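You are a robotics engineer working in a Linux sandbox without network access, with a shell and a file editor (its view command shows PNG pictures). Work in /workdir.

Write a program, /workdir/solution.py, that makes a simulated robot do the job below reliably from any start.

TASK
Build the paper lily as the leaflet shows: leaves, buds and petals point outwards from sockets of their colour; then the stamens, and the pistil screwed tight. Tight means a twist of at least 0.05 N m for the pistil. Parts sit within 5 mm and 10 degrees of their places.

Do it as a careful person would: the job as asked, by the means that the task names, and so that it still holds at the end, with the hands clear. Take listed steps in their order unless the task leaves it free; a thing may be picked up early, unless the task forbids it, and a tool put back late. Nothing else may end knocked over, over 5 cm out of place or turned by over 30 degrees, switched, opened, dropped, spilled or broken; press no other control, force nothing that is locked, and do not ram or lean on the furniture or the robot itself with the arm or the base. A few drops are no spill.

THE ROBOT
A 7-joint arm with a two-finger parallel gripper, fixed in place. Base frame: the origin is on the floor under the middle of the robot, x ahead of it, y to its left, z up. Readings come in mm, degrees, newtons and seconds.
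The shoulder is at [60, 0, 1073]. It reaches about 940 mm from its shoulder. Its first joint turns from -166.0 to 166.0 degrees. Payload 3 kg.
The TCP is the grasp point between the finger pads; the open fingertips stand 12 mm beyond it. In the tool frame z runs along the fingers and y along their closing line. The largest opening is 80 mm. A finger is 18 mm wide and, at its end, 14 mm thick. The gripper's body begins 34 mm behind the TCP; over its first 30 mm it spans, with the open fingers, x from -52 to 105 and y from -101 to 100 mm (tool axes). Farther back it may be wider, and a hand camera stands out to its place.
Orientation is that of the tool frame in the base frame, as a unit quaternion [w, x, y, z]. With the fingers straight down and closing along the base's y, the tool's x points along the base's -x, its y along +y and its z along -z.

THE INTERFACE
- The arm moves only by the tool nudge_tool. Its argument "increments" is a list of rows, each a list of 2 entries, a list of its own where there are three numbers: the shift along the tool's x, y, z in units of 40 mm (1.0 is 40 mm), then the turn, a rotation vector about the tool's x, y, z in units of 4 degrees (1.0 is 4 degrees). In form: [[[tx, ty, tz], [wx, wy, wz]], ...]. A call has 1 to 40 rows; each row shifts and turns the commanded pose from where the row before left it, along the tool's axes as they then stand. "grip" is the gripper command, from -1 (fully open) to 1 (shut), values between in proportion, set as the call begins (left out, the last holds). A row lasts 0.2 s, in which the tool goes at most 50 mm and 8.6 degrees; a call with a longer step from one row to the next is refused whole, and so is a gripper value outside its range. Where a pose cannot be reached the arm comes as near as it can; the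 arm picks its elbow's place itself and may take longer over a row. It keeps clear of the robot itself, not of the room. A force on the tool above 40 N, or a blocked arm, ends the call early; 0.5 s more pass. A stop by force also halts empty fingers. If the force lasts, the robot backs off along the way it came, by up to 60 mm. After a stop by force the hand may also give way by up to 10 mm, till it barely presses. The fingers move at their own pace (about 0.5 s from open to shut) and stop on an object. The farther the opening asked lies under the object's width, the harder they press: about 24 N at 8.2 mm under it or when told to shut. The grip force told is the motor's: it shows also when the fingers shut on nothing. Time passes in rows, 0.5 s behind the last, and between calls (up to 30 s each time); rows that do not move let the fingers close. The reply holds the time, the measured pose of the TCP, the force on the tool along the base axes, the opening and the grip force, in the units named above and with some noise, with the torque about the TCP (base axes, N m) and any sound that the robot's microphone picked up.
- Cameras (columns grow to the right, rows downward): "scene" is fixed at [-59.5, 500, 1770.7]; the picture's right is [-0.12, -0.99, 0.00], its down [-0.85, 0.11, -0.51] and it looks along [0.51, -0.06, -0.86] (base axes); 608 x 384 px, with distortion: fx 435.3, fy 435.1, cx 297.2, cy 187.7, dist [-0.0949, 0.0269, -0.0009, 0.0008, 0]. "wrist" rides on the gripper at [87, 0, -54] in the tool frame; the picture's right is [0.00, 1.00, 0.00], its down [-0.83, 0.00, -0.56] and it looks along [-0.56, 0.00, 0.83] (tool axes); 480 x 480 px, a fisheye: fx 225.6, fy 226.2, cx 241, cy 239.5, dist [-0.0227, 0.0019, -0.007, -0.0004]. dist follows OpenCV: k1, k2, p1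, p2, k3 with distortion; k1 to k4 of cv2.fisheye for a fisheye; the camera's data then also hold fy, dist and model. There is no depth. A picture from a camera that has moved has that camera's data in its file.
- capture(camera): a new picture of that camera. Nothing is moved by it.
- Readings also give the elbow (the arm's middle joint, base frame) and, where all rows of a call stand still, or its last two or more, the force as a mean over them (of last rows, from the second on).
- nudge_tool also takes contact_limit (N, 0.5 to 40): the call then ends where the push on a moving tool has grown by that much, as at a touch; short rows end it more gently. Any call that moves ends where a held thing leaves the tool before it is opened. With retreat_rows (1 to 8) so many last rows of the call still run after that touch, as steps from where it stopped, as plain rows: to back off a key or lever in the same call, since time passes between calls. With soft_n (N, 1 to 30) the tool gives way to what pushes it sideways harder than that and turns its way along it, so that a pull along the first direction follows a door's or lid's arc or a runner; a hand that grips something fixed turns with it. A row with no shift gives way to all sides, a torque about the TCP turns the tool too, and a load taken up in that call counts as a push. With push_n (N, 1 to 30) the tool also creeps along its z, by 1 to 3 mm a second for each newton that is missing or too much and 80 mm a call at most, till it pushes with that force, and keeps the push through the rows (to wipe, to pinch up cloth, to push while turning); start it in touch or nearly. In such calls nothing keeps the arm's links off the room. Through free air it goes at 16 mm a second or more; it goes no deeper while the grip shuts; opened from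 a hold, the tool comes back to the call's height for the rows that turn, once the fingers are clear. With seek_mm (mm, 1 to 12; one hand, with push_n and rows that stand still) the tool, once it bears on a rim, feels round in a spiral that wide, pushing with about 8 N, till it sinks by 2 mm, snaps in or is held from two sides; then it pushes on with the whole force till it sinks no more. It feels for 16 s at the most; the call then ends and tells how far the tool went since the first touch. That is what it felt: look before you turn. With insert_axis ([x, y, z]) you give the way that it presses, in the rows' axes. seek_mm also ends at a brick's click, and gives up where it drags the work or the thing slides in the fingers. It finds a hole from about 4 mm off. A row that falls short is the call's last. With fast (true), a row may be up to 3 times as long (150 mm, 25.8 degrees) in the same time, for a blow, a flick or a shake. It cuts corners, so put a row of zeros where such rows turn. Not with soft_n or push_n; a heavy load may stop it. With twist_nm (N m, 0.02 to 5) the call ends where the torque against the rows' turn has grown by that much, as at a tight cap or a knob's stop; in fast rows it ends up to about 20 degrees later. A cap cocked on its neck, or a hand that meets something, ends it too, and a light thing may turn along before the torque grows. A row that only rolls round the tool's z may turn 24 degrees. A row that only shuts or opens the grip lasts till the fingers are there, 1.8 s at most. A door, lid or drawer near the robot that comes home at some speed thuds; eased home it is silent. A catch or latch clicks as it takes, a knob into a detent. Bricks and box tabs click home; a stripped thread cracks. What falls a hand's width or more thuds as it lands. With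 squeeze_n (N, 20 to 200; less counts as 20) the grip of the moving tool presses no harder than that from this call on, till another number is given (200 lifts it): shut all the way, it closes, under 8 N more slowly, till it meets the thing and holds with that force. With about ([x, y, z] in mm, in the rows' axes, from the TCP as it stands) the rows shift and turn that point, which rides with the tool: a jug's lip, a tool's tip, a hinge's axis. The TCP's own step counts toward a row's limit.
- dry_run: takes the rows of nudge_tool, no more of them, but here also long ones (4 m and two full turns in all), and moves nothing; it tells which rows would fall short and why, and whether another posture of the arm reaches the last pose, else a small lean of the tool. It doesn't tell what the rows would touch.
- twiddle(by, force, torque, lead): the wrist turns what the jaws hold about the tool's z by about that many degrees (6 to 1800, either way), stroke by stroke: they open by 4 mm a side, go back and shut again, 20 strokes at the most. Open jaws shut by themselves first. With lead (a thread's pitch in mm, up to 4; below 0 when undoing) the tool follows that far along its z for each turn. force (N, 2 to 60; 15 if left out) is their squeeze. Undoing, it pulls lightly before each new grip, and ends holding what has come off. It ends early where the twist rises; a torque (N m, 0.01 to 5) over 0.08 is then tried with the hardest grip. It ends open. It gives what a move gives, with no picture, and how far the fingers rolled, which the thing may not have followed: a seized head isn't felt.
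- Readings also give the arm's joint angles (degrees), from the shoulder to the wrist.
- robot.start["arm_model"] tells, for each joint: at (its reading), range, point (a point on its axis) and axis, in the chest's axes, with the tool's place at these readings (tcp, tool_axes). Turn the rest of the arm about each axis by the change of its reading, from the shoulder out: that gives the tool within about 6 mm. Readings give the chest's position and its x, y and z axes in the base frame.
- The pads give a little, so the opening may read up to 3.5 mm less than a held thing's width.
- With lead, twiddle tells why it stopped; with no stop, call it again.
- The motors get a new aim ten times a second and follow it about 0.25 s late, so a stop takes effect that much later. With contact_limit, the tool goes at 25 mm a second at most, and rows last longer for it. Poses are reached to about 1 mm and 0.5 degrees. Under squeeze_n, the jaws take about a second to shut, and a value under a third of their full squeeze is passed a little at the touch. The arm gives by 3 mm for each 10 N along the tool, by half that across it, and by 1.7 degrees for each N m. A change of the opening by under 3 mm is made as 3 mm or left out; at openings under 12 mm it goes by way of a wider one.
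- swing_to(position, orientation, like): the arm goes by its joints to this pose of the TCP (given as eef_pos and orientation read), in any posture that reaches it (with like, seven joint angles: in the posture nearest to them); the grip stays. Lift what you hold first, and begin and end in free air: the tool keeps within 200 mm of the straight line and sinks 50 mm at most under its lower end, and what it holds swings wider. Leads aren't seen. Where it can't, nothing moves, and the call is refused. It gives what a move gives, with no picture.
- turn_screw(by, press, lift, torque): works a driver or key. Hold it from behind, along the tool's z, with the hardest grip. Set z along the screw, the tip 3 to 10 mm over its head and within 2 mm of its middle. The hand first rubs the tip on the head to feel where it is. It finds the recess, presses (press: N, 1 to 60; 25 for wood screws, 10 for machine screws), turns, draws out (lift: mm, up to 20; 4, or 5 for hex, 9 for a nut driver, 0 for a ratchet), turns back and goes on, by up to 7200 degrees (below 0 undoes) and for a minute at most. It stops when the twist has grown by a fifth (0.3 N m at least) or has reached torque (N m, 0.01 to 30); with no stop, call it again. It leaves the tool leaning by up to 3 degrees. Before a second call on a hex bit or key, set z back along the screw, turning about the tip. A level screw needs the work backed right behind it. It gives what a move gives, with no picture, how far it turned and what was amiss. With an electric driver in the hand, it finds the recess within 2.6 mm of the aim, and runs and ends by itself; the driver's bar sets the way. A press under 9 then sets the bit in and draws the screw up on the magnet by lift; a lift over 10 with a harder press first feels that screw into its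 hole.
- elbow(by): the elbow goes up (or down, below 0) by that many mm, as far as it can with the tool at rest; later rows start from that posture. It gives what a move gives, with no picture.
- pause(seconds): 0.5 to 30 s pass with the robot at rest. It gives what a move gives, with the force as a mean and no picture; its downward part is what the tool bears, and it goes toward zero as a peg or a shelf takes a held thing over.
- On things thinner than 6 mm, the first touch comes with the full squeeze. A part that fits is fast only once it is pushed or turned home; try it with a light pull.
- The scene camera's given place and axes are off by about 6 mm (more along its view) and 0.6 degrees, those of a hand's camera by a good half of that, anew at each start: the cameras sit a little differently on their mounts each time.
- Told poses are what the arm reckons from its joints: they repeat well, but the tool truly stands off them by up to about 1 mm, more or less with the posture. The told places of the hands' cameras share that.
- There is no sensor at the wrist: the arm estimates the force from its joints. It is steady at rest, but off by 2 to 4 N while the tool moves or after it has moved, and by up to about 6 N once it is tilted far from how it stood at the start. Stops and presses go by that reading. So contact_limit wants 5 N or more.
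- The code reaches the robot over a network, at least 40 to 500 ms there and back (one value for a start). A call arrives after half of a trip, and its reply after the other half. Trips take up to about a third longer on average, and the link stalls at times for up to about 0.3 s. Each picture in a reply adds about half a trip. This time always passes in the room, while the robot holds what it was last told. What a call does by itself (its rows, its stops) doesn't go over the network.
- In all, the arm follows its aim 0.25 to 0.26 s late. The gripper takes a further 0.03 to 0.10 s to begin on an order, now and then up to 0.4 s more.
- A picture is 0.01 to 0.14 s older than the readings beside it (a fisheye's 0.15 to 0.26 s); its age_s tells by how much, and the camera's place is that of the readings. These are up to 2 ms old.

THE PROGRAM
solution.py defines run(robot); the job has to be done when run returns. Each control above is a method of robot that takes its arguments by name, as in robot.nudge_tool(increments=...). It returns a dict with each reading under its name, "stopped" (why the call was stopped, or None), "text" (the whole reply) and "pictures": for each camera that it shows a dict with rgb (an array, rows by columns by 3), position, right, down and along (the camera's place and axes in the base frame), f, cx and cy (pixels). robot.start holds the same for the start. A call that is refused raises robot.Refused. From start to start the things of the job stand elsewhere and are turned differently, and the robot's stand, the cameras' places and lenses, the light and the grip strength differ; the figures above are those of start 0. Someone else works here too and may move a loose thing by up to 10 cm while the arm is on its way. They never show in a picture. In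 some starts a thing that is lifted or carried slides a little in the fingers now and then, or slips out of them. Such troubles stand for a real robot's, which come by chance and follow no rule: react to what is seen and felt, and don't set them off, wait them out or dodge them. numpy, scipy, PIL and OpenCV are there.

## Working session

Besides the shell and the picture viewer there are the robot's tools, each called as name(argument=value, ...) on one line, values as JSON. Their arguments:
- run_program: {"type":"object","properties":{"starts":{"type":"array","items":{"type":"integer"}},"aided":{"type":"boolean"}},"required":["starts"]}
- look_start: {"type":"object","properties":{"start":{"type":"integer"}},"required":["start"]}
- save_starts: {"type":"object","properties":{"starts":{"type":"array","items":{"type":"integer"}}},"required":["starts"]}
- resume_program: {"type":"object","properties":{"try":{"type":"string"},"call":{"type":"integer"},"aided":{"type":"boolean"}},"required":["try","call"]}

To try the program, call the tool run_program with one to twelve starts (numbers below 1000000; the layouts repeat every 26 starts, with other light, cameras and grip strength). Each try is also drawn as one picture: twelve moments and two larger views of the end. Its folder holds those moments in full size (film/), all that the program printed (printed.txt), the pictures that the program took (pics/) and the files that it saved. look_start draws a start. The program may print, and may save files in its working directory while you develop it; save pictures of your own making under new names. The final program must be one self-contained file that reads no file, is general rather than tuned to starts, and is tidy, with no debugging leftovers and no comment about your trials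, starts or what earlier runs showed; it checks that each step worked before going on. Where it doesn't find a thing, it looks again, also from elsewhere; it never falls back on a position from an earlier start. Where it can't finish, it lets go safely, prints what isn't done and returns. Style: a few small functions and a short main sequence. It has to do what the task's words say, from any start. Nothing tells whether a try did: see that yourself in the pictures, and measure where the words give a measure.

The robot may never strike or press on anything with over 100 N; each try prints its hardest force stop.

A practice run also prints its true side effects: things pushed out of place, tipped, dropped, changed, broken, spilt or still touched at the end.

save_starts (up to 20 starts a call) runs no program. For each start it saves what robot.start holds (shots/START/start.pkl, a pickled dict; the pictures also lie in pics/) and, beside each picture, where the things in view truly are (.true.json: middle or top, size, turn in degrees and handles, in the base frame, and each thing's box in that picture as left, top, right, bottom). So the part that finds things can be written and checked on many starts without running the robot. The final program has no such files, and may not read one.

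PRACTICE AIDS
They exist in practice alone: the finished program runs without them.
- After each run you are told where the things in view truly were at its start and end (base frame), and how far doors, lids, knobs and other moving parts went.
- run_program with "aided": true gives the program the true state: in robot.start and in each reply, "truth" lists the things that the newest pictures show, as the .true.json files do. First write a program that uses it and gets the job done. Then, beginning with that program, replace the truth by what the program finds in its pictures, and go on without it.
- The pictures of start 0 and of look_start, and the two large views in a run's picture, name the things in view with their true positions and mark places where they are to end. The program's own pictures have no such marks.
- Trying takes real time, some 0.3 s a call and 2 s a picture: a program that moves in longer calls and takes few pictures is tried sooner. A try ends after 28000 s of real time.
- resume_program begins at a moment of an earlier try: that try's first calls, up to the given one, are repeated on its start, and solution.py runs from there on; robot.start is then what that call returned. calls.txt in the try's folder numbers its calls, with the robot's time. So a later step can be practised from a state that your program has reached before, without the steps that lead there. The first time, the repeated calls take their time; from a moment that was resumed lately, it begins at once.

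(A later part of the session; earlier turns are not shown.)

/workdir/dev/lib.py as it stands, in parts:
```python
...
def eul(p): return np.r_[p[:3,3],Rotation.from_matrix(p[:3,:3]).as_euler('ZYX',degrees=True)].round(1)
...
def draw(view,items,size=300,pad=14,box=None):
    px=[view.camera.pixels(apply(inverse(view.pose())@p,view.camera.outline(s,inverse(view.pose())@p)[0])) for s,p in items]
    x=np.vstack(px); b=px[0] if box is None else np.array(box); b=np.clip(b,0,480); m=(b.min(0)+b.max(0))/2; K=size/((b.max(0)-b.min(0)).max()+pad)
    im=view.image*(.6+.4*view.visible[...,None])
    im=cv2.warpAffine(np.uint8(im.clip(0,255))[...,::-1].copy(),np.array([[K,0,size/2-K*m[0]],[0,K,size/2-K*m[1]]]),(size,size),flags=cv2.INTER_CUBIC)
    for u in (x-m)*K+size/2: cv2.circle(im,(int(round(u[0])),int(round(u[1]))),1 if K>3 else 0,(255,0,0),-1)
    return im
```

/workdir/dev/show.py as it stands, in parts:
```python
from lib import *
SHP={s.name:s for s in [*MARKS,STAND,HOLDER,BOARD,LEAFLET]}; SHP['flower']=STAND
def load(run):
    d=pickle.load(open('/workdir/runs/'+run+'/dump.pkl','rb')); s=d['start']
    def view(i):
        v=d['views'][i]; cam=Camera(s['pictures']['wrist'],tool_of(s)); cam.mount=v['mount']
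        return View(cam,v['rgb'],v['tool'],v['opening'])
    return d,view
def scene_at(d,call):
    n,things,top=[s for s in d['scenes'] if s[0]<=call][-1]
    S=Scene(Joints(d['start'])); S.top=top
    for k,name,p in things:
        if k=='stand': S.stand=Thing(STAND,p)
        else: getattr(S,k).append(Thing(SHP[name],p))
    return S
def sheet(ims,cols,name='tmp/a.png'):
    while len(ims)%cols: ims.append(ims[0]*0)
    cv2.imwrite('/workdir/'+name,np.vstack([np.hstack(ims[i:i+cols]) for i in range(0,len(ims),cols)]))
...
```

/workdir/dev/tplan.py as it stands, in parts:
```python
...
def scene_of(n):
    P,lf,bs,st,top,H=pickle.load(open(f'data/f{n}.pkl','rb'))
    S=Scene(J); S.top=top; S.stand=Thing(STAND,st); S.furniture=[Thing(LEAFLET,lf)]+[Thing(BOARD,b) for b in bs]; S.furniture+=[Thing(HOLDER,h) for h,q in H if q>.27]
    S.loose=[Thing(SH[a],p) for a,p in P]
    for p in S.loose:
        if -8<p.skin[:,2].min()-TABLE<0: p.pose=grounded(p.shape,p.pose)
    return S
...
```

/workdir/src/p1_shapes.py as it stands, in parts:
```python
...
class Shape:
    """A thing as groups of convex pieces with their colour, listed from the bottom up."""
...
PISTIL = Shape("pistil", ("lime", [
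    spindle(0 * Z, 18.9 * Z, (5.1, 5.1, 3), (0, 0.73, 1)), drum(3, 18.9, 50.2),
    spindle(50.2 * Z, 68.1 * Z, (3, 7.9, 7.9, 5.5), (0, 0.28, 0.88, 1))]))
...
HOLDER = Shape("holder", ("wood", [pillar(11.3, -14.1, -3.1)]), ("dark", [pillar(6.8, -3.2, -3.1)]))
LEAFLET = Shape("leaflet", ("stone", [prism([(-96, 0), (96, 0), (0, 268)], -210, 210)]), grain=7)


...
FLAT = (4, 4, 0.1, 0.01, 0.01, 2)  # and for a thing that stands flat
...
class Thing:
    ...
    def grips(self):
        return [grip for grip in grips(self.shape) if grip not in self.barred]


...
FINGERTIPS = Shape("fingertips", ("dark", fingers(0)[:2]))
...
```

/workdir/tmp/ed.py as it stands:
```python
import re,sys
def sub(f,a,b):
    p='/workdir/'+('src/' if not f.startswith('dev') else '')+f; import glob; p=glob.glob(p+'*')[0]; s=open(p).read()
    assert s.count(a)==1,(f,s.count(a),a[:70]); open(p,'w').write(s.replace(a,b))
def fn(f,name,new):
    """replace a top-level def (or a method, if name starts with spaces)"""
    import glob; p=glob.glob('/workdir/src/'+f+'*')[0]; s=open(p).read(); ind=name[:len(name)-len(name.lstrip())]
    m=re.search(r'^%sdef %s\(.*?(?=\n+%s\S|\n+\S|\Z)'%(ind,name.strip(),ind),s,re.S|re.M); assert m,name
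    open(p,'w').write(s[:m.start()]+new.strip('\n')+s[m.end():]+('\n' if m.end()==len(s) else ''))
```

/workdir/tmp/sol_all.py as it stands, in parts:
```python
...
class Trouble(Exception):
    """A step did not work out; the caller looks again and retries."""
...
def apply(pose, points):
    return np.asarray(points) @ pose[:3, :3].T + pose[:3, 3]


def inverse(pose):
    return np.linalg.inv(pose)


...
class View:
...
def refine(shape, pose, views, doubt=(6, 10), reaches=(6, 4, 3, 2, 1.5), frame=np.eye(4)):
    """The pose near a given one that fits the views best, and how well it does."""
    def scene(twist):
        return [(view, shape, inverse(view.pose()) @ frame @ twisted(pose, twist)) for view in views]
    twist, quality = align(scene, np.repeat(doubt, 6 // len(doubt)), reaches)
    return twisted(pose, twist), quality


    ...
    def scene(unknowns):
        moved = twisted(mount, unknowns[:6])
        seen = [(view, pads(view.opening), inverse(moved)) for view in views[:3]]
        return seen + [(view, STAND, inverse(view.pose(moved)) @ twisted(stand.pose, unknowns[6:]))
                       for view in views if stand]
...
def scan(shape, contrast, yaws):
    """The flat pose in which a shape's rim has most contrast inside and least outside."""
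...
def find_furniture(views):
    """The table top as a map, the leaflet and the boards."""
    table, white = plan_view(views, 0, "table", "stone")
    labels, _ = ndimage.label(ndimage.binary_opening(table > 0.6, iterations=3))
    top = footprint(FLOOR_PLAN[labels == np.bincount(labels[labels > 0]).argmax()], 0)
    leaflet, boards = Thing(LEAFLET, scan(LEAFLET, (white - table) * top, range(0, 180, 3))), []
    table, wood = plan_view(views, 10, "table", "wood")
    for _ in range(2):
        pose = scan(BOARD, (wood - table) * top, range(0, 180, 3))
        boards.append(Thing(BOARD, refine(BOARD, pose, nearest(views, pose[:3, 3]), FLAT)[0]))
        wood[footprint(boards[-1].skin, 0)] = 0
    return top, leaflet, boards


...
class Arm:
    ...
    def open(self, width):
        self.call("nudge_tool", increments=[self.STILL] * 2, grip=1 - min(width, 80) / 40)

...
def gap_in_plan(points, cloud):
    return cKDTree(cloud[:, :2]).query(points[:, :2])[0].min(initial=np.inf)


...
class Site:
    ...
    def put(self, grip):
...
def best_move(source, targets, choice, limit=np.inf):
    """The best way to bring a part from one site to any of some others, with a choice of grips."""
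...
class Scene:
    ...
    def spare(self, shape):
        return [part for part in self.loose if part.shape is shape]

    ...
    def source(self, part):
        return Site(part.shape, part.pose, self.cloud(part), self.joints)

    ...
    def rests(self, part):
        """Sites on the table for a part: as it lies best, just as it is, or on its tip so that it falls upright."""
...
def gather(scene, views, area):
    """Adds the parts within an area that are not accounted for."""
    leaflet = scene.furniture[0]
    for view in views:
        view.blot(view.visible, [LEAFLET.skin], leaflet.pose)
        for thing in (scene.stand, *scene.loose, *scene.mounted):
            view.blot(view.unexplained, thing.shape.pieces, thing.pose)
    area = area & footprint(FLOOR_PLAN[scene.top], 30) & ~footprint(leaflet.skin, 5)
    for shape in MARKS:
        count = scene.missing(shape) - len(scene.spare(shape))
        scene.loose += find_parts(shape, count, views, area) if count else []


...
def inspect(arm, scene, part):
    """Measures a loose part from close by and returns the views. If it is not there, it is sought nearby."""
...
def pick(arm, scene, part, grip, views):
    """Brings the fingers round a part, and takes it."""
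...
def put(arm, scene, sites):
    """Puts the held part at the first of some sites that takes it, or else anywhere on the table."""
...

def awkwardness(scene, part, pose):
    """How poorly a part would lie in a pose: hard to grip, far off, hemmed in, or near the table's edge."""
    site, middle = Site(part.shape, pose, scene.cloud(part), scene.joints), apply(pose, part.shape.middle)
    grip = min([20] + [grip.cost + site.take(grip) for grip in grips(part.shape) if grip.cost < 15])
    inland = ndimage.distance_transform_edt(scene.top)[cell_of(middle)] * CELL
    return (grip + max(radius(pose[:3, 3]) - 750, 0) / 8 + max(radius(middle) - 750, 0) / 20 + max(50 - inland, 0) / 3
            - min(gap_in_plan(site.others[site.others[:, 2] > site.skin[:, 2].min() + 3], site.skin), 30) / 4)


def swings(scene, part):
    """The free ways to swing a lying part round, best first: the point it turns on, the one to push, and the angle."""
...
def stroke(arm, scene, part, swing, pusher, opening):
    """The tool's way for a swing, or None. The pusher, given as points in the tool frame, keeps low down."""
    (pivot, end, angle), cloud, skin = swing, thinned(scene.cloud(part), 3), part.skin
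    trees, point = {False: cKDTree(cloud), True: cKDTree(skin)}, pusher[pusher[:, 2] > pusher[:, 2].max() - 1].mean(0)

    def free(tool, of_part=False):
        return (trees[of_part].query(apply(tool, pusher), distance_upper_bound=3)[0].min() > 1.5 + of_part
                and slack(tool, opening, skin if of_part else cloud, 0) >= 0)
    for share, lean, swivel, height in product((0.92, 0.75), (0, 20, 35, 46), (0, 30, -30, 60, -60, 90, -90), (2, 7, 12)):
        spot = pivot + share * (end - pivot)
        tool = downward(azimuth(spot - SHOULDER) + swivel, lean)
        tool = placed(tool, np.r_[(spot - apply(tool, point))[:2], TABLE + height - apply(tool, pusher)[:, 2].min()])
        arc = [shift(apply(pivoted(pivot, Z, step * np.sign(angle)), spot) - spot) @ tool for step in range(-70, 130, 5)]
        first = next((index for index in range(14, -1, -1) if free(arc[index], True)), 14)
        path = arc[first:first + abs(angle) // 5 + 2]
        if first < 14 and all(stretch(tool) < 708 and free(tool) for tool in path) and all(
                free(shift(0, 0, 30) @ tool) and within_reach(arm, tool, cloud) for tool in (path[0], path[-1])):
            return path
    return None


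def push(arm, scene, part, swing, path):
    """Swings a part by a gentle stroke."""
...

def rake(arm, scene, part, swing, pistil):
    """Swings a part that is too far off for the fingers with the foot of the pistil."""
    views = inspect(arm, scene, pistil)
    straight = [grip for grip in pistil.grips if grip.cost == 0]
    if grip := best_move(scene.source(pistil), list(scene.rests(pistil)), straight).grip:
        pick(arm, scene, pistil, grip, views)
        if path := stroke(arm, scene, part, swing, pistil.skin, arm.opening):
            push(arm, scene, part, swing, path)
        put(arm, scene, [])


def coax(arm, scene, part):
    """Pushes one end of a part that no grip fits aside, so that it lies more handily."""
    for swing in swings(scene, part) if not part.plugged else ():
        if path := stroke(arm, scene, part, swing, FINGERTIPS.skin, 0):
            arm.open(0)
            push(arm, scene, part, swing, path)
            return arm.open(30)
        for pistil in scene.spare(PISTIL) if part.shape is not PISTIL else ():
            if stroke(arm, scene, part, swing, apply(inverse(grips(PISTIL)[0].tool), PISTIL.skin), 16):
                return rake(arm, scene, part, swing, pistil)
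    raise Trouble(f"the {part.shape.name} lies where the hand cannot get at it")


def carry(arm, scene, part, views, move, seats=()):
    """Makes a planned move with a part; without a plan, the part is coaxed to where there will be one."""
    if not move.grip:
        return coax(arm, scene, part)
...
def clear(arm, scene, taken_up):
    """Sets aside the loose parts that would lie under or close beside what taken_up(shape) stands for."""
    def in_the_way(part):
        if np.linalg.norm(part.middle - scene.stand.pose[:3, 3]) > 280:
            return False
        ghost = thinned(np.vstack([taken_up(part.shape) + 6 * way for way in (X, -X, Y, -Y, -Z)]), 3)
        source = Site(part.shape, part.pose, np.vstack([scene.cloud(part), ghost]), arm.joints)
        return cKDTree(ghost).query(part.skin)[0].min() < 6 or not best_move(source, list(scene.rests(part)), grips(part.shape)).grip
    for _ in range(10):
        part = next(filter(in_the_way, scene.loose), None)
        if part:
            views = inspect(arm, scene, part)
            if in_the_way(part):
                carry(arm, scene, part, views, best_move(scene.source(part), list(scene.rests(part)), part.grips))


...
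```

run_program(starts=[27,35,36,31,28])

```text
start 27: the program ran to its end; ended at 357 s after 173 calls; force stops 0; side effects: none; picture: runs/036_start27/film.png
truly, at the start (base frame, mm): flower stand middle [311.0, 391.0, 809.0], turned 63.0 degrees; paper leaf middle [3.0, 668.0, 749.0], turned -52.0 degrees; paper leaf middle [296.0, 847.0, 745.0], turned -45.0 degrees; paper leaf middle [316.0, 637.0, 745.0], turned -48.0 degrees; paper bud middle [639.0, -37.0, 747.0], turned 32.0 degrees; paper bud middle [554.0, 64.0, 750.0], turned -91.0 degrees; pink petal middle [43.0, 782.0, 749.0], turned -51.0 degrees; pink petal middle [166.0, 477.0, 749.0], turned 85.0 degrees; pink petal middle [402.0, 522.0, 745.0], turned -115.0 degrees; red petal middle [528.0, 396.0, 746.0], turned 41.0 degrees; red petal middle [583.0, 270.0, 773.0], turned 44.0 degrees; red petal middle [635.0, 217.0, 773.0], turned 44.0 degrees; stamen ring middle [776.0, 281.0, 766.0], turned 142.0 degrees; pistil middle [462.0, 173.0, 783.0], turned -136.0 degrees; peg board middle [98.0, 599.0, 750.0], turned -42.0 degrees
truly, at the end (base frame, mm): flower stand middle [311.0, 391.0, 809.0], turned 63.0 degrees; paper leaf middle [3.0, 668.0, 749.0], turned -52.0 degrees; paper leaf middle [267.0, 786.0, 745.0], turned 87.0 degrees; paper leaf middle [316.0, 637.0, 745.0], turned -48.0 degrees; paper bud middle [639.0, -37.0, 747.0], turned 32.0 degrees; paper bud middle [555.0, 82.0, 750.0], turned 10.0 degrees; pink petal middle [402.0, 522.0, 745.0], turned -115.0 degrees; red petal middle [528.0, 396.0, 746.0], turned 41.0 degrees; red petal middle [583.0, 270.0, 773.0], turned 44.0 degrees; red petal middle [635.0, 217.0, 773.0], turned 44.0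 degrees; stamen ring middle [776.0, 281.0, 766.0], turned 142.0 degrees; pistil middle [665.0, 62.0, 774.0], turned -139.0 degrees; peg board middle [505.0, 194.0, 750.0], turned -46.0 degrees
mounted 0 calls 173 cpu 59 troubles 1 ['c118 the leaf is not where it was']

start 35: the program ran to its end; ended at 442 s after 279 calls; force stops 0; side effects: none; picture: runs/036_start35/film.png
truly, at the start (base frame, mm): flower stand middle [625.0, 477.0, 809.0], turned 125.0 degrees; paper leaf middle [448.0, 355.0, 745.0], turned -99.0 degrees; paper leaf middle [371.0, 302.0, 745.0], turned 132.0 degrees; paper leaf middle [625.0, 287.0, 745.0], turned -68.0 degrees; paper bud middle [597.0, 80.0, 751.0], turned -149.0 degrees; paper bud middle [722.0, 355.0, 747.0], turned 70.0 degrees; pink petal middle [471.0, 778.0, 745.0], turned -95.0 degrees; pink petal middle [397.0, 609.0, 767.0], turned 45.0 degrees; pink petal middle [299.0, 423.0, 749.0], turned 61.0 degrees; red petal middle [819.0, 207.0, 751.0], turned -114.0 degrees; red petal middle [921.0, -18.0, 746.0], turned 91.0 degrees; red petal middle [814.0, -69.0, 746.0], turned -36.0 degrees; stamen ring middle [683.0, -1.0, 766.0], turned 47.0 degrees; pistil middle [700.0, 85.0, 783.0], turned -135.0 degrees; peg board middle [742.0, 106.0, 750.0], turned -45.0 degrees
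truly, at the end (base frame, mm): flower stand middle [625.0, 477.0, 809.0], turned 125.0 degrees; paper leaf middle [448.0, 355.0, 745.0], turned -99.0 degrees; paper leaf middle [371.0, 302.0, 745.0], turned 132.0 degrees; paper bud middle [722.0, 355.0, 747.0], turned 70.0 degrees; pink petal middle [471.0, 778.0, 745.0], turned -95.0 degrees; pink petal middle [397.0, 609.0, 767.0], turned 45.0 degrees; pink petal middle [299.0, 423.0, 749.0], turned 61.0 degrees; red petal middle [819.0, 207.0, 751.0], turned -114.0 degrees; red petal middle [900.0, -18.0, 746.0], turned 68.0 degrees; red petal middle [814.0, -69.0, 746.0], turned -36.0 degrees; stamen ring middle [683.0, -1.0, 766.0], turned 47.0 degrees; peg board middle [318.0, 530.0, 750.0], turned -45.0 degrees; leaflet middle [752.0, 637.0, 873.0], turned -42.0 degrees
mounted 0 calls 279 cpu 78 troubles 2 ['c85 the pistil slipped out of the fingers', 'c116 the pistil is not where it was']

start 36: the program ran to its end; ended at 278 s after 155 calls; force stops 0; side effects: none; picture: runs/036_start36/film.png
truly, at the start (base frame, mm): flower stand middle [568.0, 431.0, 809.0], turned 70.0 degrees; paper leaf middle [410.0, 529.0, 745.0], turned 45.0 degrees; paper leaf middle [147.0, 749.0, 745.0], turned 179.0 degrees; paper leaf middle [487.0, 320.0, 745.0], turned -41.0 degrees; paper bud middle [635.0, 71.0, 773.0], turned 47.0 degrees; paper bud middle [797.0, -8.0, 747.0], turned 129.0 degrees; pink petal middle [285.0, 368.0, 745.0], turned -34.0 degrees; pink petal middle [374.0, 830.0, 745.0], turned -77.0 degrees; pink petal middle [154.0, 510.0, 751.0], turned 50.0 degrees; red petal middle [471.0, 214.0, 746.0], turned -107.0 degrees; red petal middle [650.0, 255.0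, 756.0], turned -131.0 degrees; red petal middle [884.0, 281.0, 746.0], turned -27.0 degrees; stamen ring middle [387.0, 273.0, 766.0], turned -122.0 degrees; pistil middle [594.0, 101.0, 783.0], turned -133.0 degrees; peg board middle [212.0, 566.0, 750.0], turned -45.0 degrees
truly, at the end (base frame, mm): flower stand middle [568.0, 431.0, 809.0], turned 70.0 degrees; paper leaf middle [410.0, 529.0, 745.0], turned 45.0 degrees; paper leaf middle [147.0, 749.0, 745.0], turned 179.0 degrees; paper leaf middle [487.0, 320.0, 745.0], turned -41.0 degrees; paper bud middle [635.0, 71.0, 773.0], turned 47.0 degrees; paper bud middle [797.0, -8.0, 747.0], turned 129.0 degrees; pink petal middle [285.0, 368.0, 745.0], turned -34.0 degrees; pink petal middle [349.0, 761.0, 745.0], turned 13.0 degrees; pink petal middle [154.0, 510.0, 751.0], turned 50.0 degrees; red petal middle [471.0, 214.0, 746.0], turned -107.0 degrees; red petal middle [650.0, 255.0, 756.0], turned -131.0 degrees; red petal middle [822.0, 265.0, 746.0], turned -101.0 degrees; stamen ring middle [387.0, 273.0, 766.0], turned -122.0 degrees; pistil middle [12.0, 659.0, 774.0], turned -175.0 degrees; peg board middle [212.0, 566.0, 750.0], turned -45.0 degrees; leaflet middle [647.0, 681.0, 873.0], turned -38.0 degrees
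mounted 0 calls 155 cpu 42 troubles 0 []

start 31: the program ran to its end; ended at 338 s after 131 calls; force stops 0; side effects: none; picture: runs/036_start31/film.png
truly, at the start (base frame, mm): flower stand middle [542.0, 289.0, 809.0], turned -114.0 degrees; paper leaf middle [305.0, 261.0, 745.0], turned -49.0 degrees; paper leaf middle [416.0, 184.0, 745.0], turned -137.0 degrees; paper leaf middle [130.0, 596.0, 745.0], turned 17.0 degrees; paper bud middle [489.0, 72.0, 747.0], turned -82.0 degrees; paper bud middle [859.0, -21.0, 747.0], turned 90.0 degrees; pink petal middle [320.0, 687.0, 745.0], turned -169.0 degrees; pink petal middle [442.0, 405.0, 745.0], turned 23.0 degrees; pink petal middle [124.0, 417.0, 752.0], turned 81.0 degrees; red petal middle [469.0, 92.0, 746.0], turned -104.0 degrees; red petal middle [768.0, -148.0, 746.0], turned 174.0 degrees; red petal middle [660.0, 184.0, 746.0], turned -34.0 degrees; stamen ring middle [726.0, 8.0, 775.0], turned 92.0 degrees; pistil middle [629.0, 14.0, 783.0], turned -135.0 degrees; peg board middle [247.0, 460.0, 750.0], turned -45.0 degrees
truly, at the end (base frame, mm): flower stand middle [542.0, 289.0, 809.0], turned -114.0 degrees; paper leaf middle [305.0, 261.0, 745.0], turned -49.0 degrees; paper leaf middle [416.0, 184.0, 745.0], turned -137.0 degrees; paper bud middle [498.0, 69.0, 747.0], turned -81.0 degrees; paper bud middle [859.0, -21.0, 747.0], turned 90.0 degrees; pink petal middle [320.0, 687.0, 745.0], turned -169.0 degrees; pink petal middle [442.0, 405.0, 745.0], turned 23.0 degrees; pink petal middle [124.0, 417.0, 752.0], turned 81.0 degrees; red petal middle [496.0, 86.0, 746.0], turned -104.0 degrees; red petal middle [768.0, -148.0, 746.0], turned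 174.0 degrees; red petal middle [660.0, 184.0, 746.0], turned -34.0 degrees; stamen ring middle [726.0, 8.0, 775.0], turned 92.0 degrees; peg board middle [672.0, 35.0, 750.0], turned -45.0 degrees
mounted 0 calls 131 cpu 57 troubles 1 ['c130 the bud is not where it was']

start 28: the program ran to its end; ended at 299 s after 138 calls; force stops 0; side effects: none; picture: runs/036_start28/film.png
truly, at the start (base frame, mm): flower stand middle [629.0, 290.0, 809.0], turned 41.0 degrees; paper leaf middle [188.0, 647.0, 745.0], turned 19.0 degrees; paper leaf middle [477.0, 357.0, 745.0], turned 58.0 degrees; paper leaf middle [320.0, 560.0, 749.0], turned -101.0 degrees; paper bud middle [587.0, -89.0, 738.0], turned 50.0 degrees; paper bud middle [734.0, -134.0, 747.0], turned 124.0 degrees; pink petal middle [370.0, 728.0, 745.0], turned -163.0 degrees; pink petal middle [484.0, 496.0, 745.0], turned 79.0 degrees; pink petal middle [334.0, 277.0, 745.0], turned 64.0 degrees; red petal middle [529.0, 77.0, 746.0], turned -104.0 degrees; red petal middle [890.0, 150.0, 746.0], turned 165.0 degrees; red petal middle [818.0, 19.0, 756.0], turned 163.0 degrees; stamen ring middle [441.0, 237.0, 766.0], turned 53.0 degrees; pistil middle [629.0, 14.0, 783.0], turned -135.0 degrees; peg board middle [247.0, 460.0, 750.0], turned -45.0 degrees; leaflet middle [746.0, 489.0, 873.0], turned -43.0 degrees
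truly, at the end (base frame, mm): flower stand middle [629.0, 290.0, 809.0], turned 41.0 degrees; paper leaf middle [188.0, 647.0, 745.0], turned 19.0 degrees; paper leaf middle [477.0, 357.0, 745.0], turned 58.0 degrees; paper leaf middle [320.0, 560.0, 749.0], turned -101.0 degrees; paper bud middle [587.0, -89.0, 738.0], turned 50.0 degrees; paper bud middle [734.0, -134.0, 747.0], turned 124.0 degrees; pink petal middle [370.0, 728.0, 745.0], turned -163.0 degrees; pink petal middle [484.0, 496.0, 745.0], turned 79.0 degrees; pink petal middle [334.0, 277.0, 745.0], turned 64.0 degrees; red petal middle [529.0, 77.0, 746.0], turned -104.0 degrees; red petal middle [775.0, 142.0, 746.0], turned 169.0 degrees; red petal middle [818.0, 19.0, 756.0], turned 163.0 degrees; stamen ring middle [441.0, 237.0, 766.0], turned 53.0 degrees; pistil middle [629.0, 14.0, 783.0], turned -135.0 degrees; peg board middle [672.0, 35.0, 750.0], turned -45.0 degrees; leaflet middle [748.0, 489.0, 873.0], turned -42.0 degrees
mounted 0 calls 138 cpu 55 troubles 2 ['c86 the red petal is not where it was', 'c137 the red petal is not where it was']
```

```bash
cd /workdir; for s in 27 35 36 31 28; do echo "-- $s"; ./sm 036_start$s 45 400 | grep -v "none$" | cut -c1-118| head -32; done
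```

```text
-- 27
c52 @leaf 259 882 754 -45 16 0.8 r879 low -0.5
c52 stroke -> op16 x0 about x108 90 r1l-35o at 17 -0.1 42 st706 exp 260 729 754 45 16 0.8
c63 @pistil 461 173 747 6.2 0.1 0.4 r437 low 7.6
c76 held-plan -0.5 -0.1 0 0.2 0.5 -0.1
c76 stroke -> op15 x0 about x108 90 r1l-35o at 16 0.3 42 st707 exp 260 729 754 45 16 0.8
c85 lay table2(664 61 740 0 0 0)
c94 let_go off 0.5 0 -0.6 0.3 0 -0.2
c118 TROUBLE the leaf is not where it was
c127 @bud 600 -48 744 31 -1.0 80 r583 low -0.6
c133 @bud 564 102 754 -91 2.1 95 r490 low 0.9
c133 stroke -> op0 x60 about x0 20 r-20l-29o at 46 8.5 35 st350 exp 564 102 754 -71 2.1 95
c141 cl10 op 0 g0 F 0.3 -2.0 0.8 stopped in row 10
c150 @bud 567 100 754 -89 0.8 98 r494 low 1.7
c156 @bud 567 101 754 -90 0.7 101 r494 low 0.5
c156 stroke -> op0 x0 about x60 60 r-0l0o at 19 -5.9 -18 st456 exp 503 91 754 -30 0.7 101
c173 @bud 514 85 755 9.3 4.8 92 r500 low 0.9
-- 35
c54 @red 929 -61 752 91 19 -44 r853 low -0.5
c54 stroke -> op16 x0 about x82 -35 r-1l-35o at 14 -28 34 st683 exp 876 -64 752 56 19 -44
c61 @pistil 699 85 747 28 -0.1 0.6 r645 low 7.8
c76 held-plan -1.1 0.3 0.4 -0.4 0.4 -0.2
c76 stroke -> op15 x0 about x82 -35 r-1l-35o at 13 -29 34 st684 exp 876 -64 752 56 19 -44
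c83 lay table3(88 645 740 0 0 0)
c85 TROUBLE the pistil slipped out of the fingers
c93 @pink 474 822 754 -94 19 1.0 r879 low 0
c93 stroke -> op16 x0 about x95 120 r1l-35o at 27 19 47 st706 exp 379 684 754 25 19 1.0
c116 TROUBLE the pistil is not where it was
c125 @pink 474 822 754 -94 20 0.5 r879 low 0
c125 stroke -> op16 x0 about x95 120 r1l-35o at 27 18 47 st706 exp 379 684 754 25 20 0.5
c132 @pistil 571 345 744 -99 17 -85 r644 low -0.9
c139 @pink 475 822 754 -94 19 0.7 r880 low 0
c145 @pink 474 822 754 -94 19 0.5 r879 low 0
c145 stroke -> op16 x0 about x95 120 r1l-35o at 27 18 47 st706 exp 379 684 754 25 19 0.5
c152 @pistil 571 345 744 -99 17 -85 r644 low -0.9
c159 @pink 474 822 754 -94 20 0.7 r879 low 0
c165 @pink 475 822 754 -94 20 0.6 r880 low 0
c165 stroke -> op16 x0 about x95 120 r1l-35o at 27 18 47 st706 exp 379 685 754 25 20 0.6
c172 @pistil 570 345 744 -99 18 -85 r644 low -0.9
c179 @pink 474 822 754 -94 19 0.4 r880 low 0
c185 @pink 475 822 754 -94 20 0.9 r880 low 0
c185 stroke -> op16 x0 about x95 120 r1l-35o at 27 19 47 st706 exp 379 684 754 25 20 0.9
c192 @pistil 570 345 743 -99 17 -85 r644 low -1.0
c199 @pink 474 822 754 -94 19 0.4 r880 low 0
c205 @pink 474 822 754 -94 20 0.3 r880 low 0
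c205 stroke -> op16 x0 about x95 120 r1l-35o at 27 18 47 st706 exp 379 685 754 25 20 0.3
c212 @pistil 571 345 743 -98 20 -84 r644 low -1.3
c219 @pink 474 822 754 -94 19 0.5 r880 low 0
c225 @pink 475 822 754 -94 20 0.7 r880 low 0
c225 stroke -> op16 x0 about x95 120 r1l-35o at 27 18 47 st706 exp 379 684 754 25 20 0.7
-- 36
c51 @red 842 292 752 -26 18 -44 r876 low 0
c51 stroke -> op16 x85 about x0 -120 r-1l-35o at 29 -13 55 st703 exp 842 292 752 -146 18 -44
c58 @pistil 594 101 748 47 0 0 r543 low 8.7
c72 held-plan 0.2 0.3 0.5 -0.3 -0.8 0.1
c72 stroke -> op15 x85 about x0 -120 r-1l-35o at 28 -13 55 st702 exp 842 292 752 -146 18 -44
c83 lay table2(12 657 740 0 0 0)
c92 let_go off -0.2 0.4 0 0.1 0.1 -0.1
c102 @red 822 308 752 -100 20 -45 r813 low -2.5
c110 @pink 363 873 754 -76 20 0.1 r887 low 0
c110 stroke -> op16 x0 about x94 120 r-26l-39o at 45 10 48 st698 exp 314 714 754 43 20 0.1
c117 @pistil 12 657 739 -5.5 0.1 -0.2 r659 low -0.4
c130 held-plan -0.1 0.6 0.3 -0.6 0.4 0
c130 stroke -> op15 x0 about x94 120 r-26l-39o at 44 10 48 st698 exp 314 714 754 43 20 0.1
c139 lay table2(12 657 740 0 0 0)
c146 let_go off -0.1 0.7 -0.5 0 -0.1 -0.2
c155 @pink 306 746 752 13 16 -40 r817 low 0
-- 31
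c52 @pink 121 372 750 80 2.4 -57 r419 low 0
c63 @bud 493 112 745 -82 -10 103 r428 low 0
c63 stroke -> op16 x0 about x51 -20 r35l3i at 48 39 9.8 st394 exp 511 102 745 -102 -10 103
c70 @pistil 629 14 747 -0.8 -0.4 -0.1 r569 low 7.0
c84 held-plan 0.4 -0.6 0.9 0.4 0.2 -0.1
c84 stroke -> op14 x0 about x51 -20 r35l3i at 48 39 9.1 st395 exp 511 102 745 -102 -10 103
c93 lay table2(436 549 740 0 0 0)
c96 SHORT 56 -105 2.2 -3.3 -1.1 -57 z 234 F -0.5 0.8 0.6 st 589 [164 -70 -90 101 -69 90 -69] clock: 250|eef_po
c96 swing_over 
c98 swing_to {} op 14 g24 F -1.8 1.7 1.1 
c103 let_go off -0.2 0.4 0 0.2 0.1 0
c130 TROUBLE the bud is not where it was
-- 28
c52 @red 934 146 752 165 18 -43 r841 low 0
c52 stroke -> op0 x0 about x84 120 r29l-37o at 4.5 29 24 st706 exp 795 216 752 -74 18 -43
c86 TROUBLE the red is not where it was
c94 @bud 563 -123 744 33 -20 -130 r537 low -1.8
c103 @red 841 262 752 -179 18 -43 r778 low 0
c103 stroke -> op0 x0 about x82 -90 r31l-18o at 24 -25 -13 st693 exp 788 149 752 90 18 -43
c110 cl6 op 0 g16 F 1.1 -1.6 2.1 stopped in row 6
c137 TROUBLE the red is not where it was
```

```bash
cd /workdir; ./lg 036_start28 52 140 | grep -E "^c(5[2-9]|6|7|8[0-6]|10[3-9]|1[123])" | grep -v "search\|seek" | cut -c1-130 | head -20; S=330 C=4 ./py dev/show.py 036_start28 v14 v16 v17 v18 v24 v25 v26 v27
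```

```text
c52 f26 inspect red petal v 14 15 q 0.82 (0.82 0.76) d -1.8 -0.2 0.5 1.2 0.1 0.1
c52 inspect -> red petal 934.9 146.0 752.4 165.2 18.9 -43.6 r841 low 0.0
c52 coax 
c52 stroke -> op0 x0 about x84 120 r29l-37o at 4.5 29.3 24.4 st706 exp 795.7 216.4 752.4 -74.8 18.9 -43.6
c72 f27 inspect red petal v 16 17 q 0.02 (0.02 0.04) d -0.3 2.3 1.7 3.5 2.8 -1.5
c86 gather 
c86 TROUBLE the red petal is not where it was
c86 free_hand 
c103 f33 inspect red petal v 24 25 q 0.86 (0.86 0.76) d 0.2 -0.2 0.7 0.7 -0.2 -0.4
c103 inspect -> red petal 841.8 262.8 752.4 -179.6 18.9 -43.6 r778 low 0.0
c103 coax 
c103 stroke -> op0 x0 about x82 -90 r31l-18o at 24.0 -25.6 -13.1 st693 exp 788.1 149.3 752.4 90.4 18.9 -43.6
c110 cl6 op 0.0 g16 F 1.1 -1.6 2.1 stopped in row 6
c122 f34 follow_boards board v 26 27 q 0.59 (0.59 0.61) d -3.0 -1.2 -0.0 0.0 0.0 0.2
c122 f35 inspect red petal v 26 27 q 0.02 (0.02 0.05) d -0.7 -1.8 -0.1 0.6 -0.1 -0.9
c137 gather 
c137 TROUBLE the red petal is not where it was
c137 free_hand 
```

View /workdir/tmp/a.png

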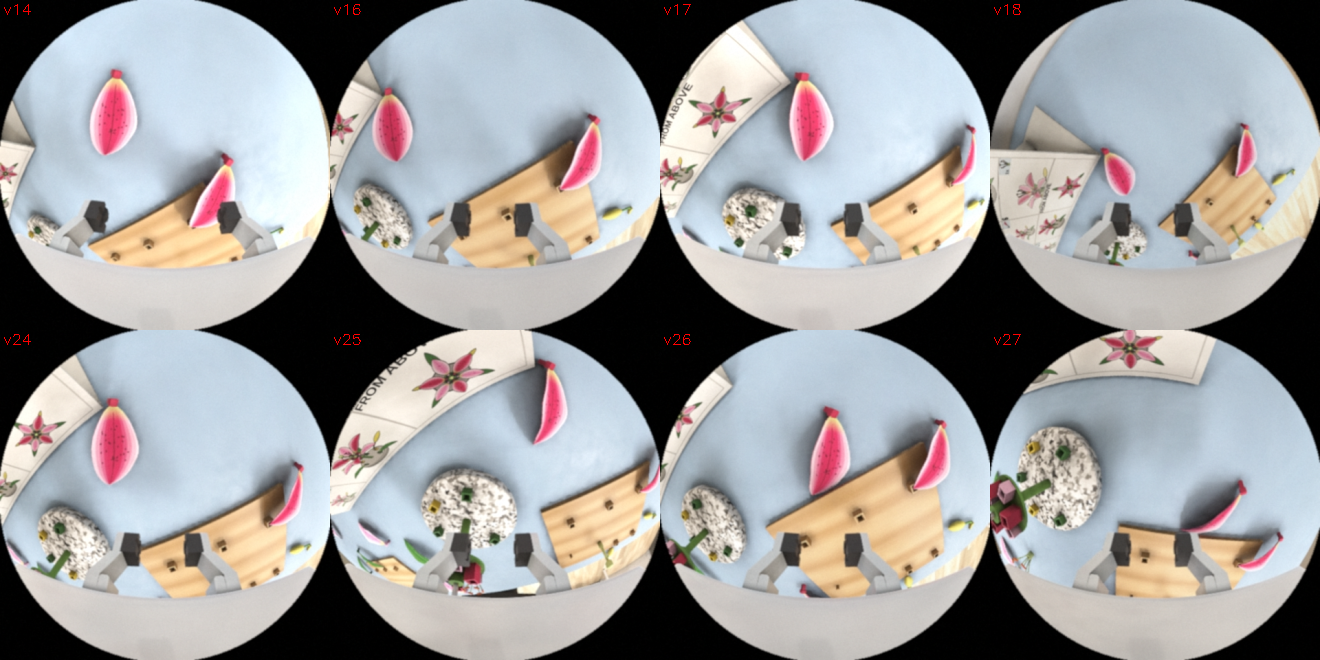

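```bash
cd /workdir; cat > tmp/t11.py <<'E'
from show import *
for run,tr in (('036_start28',(746,489,-43)),('036_start35',(752,637,-42)),('036_start36',(647,681,-38)),('035_start28',(746,489,-43))):
    d,view=load(run); S=scene_at(d,60); L=S.furniture[0]; V=[view(i) for i in range(10)]
    p,q=refine(LEAFLET,L.pose,V,FLAT,(10,8,6,4,3,2))
    print(run,eul(L.pose)[[0,1,3]],eul(p)[[0,1,3]],round(q,2),tr)
d,view=load('036_start28'); S=scene_at(d,60); L=S.furniture[0]
sheet([draw(view(i),[(LEAFLET,L.pose)],400) for i in (6,7,24)],3)
E
./py tmp/t11.py
```

```text
036_start28 [748. 494.  48.] [751.7 492.9  47.1] 0.56 (746, 489, -43)
036_start35 [752. 642.  48.] [750.1 641.   48.2] 0.73 (752, 637, -42)
036_start36 [652. 682.  51.] [643.9 678.6  51.6] 0.56 (647, 681, -38)
035_start28 [748. 494.  48.] [751.4 493.7  47.1] 0.57 (746, 489, -43)
```

View /workdir/tmp/a.png

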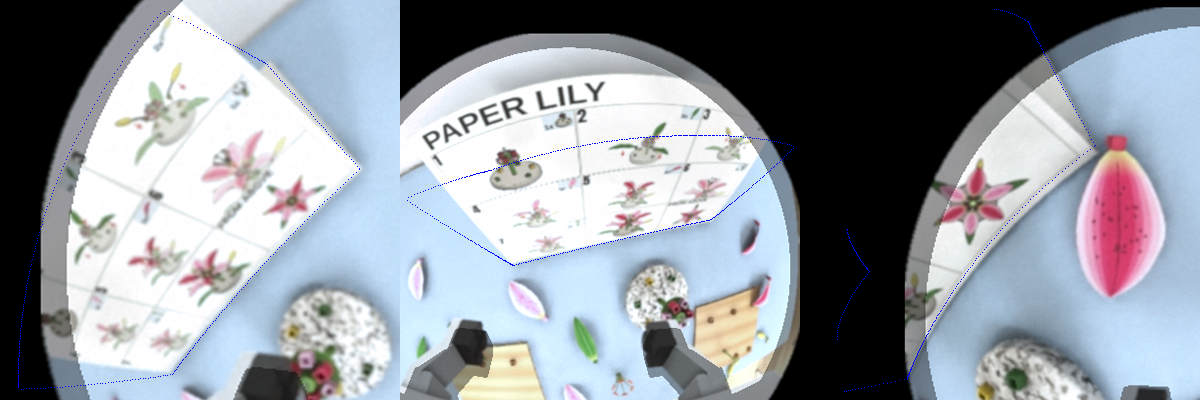

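```bash
cd /workdir; cat > tmp/e.py <<'E'
from ed import *
sub('p1','''-210, 210)]), grain=7)
''','''-210, 210)]))
EASEL = Shape("easel", ("stone", [LEAFLET.corners * (1.08, 1.04, 1.02)]), grain=7)  # the room kept round the leaflet
''')
sub('p2','Thing(LEAFLET, scan(LEAFLET','Thing(EASEL, scan(LEAFLET')
sub('p6','[LEAFLET.skin]','[EASEL.skin]')
sub('dev/show','BOARD,LEAFLET]','BOARD,LEAFLET,EASEL]')
sub('dev/tplan','Thing(LEAFLET,lf)','Thing(EASEL,lf)')
sub('p6','''    for share, lean, swivel, height in product((0.92, 0.75), (0, 20, 35, 46), (0, 30, -30, 60, -60, 90, -90), (2, 7, 12)):
''','''    leans = (0, 20, 35, 46) if opening else (0, 15)  # leaning fingers would sweep the whole part along
    for share, lean, swivel, height in product((0.92, 0.75), leans, (0, 30, -30, 60, -60, 90, -90), (2, 7, 12)):
''')
fn('p6','rake','''
def rake(arm, scene, part, swing, pistil):
    """Swings a part that is too far off for the fingers with the foot of the pistil."""
    views, move = inspect(arm, scene, pistil), way_aside(scene, pistil)
    if not move.grip:
        return coax(arm, scene, pistil)
    pick(arm, scene, pistil, move.grip, views)
    if path := stroke(arm, scene, part, swing, pistil.skin, arm.opening):
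        push(arm, scene, part, swing, path)
    put(arm, scene, [move.target])
''')
fn('p6','coax','''
def coax(arm, scene, part):
    """Frees a part that no grip fits: takes a neighbour away, or swings the part so that it lies more handily."""
    for other in scene.loose:
        if other is not part and gap_in_plan(other.skin, part.skin) < 15 and way_aside(scene, other).grip:
            return carry(arm, scene, other, inspect(arm, scene, other), way_aside(scene, other))
    for swing in swings(scene, part) if not part.plugged else ():
        if path := stroke(arm, scene, part, swing, FINGERTIPS.skin, 0):
            arm.open(0)
            push(arm, scene, part, swing, path)
            return arm.open(30)
        for pistil in scene.spare(PISTIL) if part.shape is not PISTIL else ():
            if stroke(arm, scene, part, swing, apply(inverse(grips(PISTIL)[0].tool), PISTIL.skin), 16):
                return rake(arm, scene, part, swing, pistil)
    raise Trouble(f"the {part.shape.name} lies where the hand cannot get at it")
''')
sub('p6','def awkwardness(','''def way_aside(scene, part):
    """The best move of a part to a roomy place on the table."""
    return best_move(scene.source(part), list(scene.rests(part)), part.grips)


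def awkwardness(''')
sub('p7','best_move(scene.source(part), list(scene.rests(part)), part.grips))','way_aside(scene, part))')
E
(cd tmp && python3 e.py); ./mk
```

```text
1866 solution.py
```

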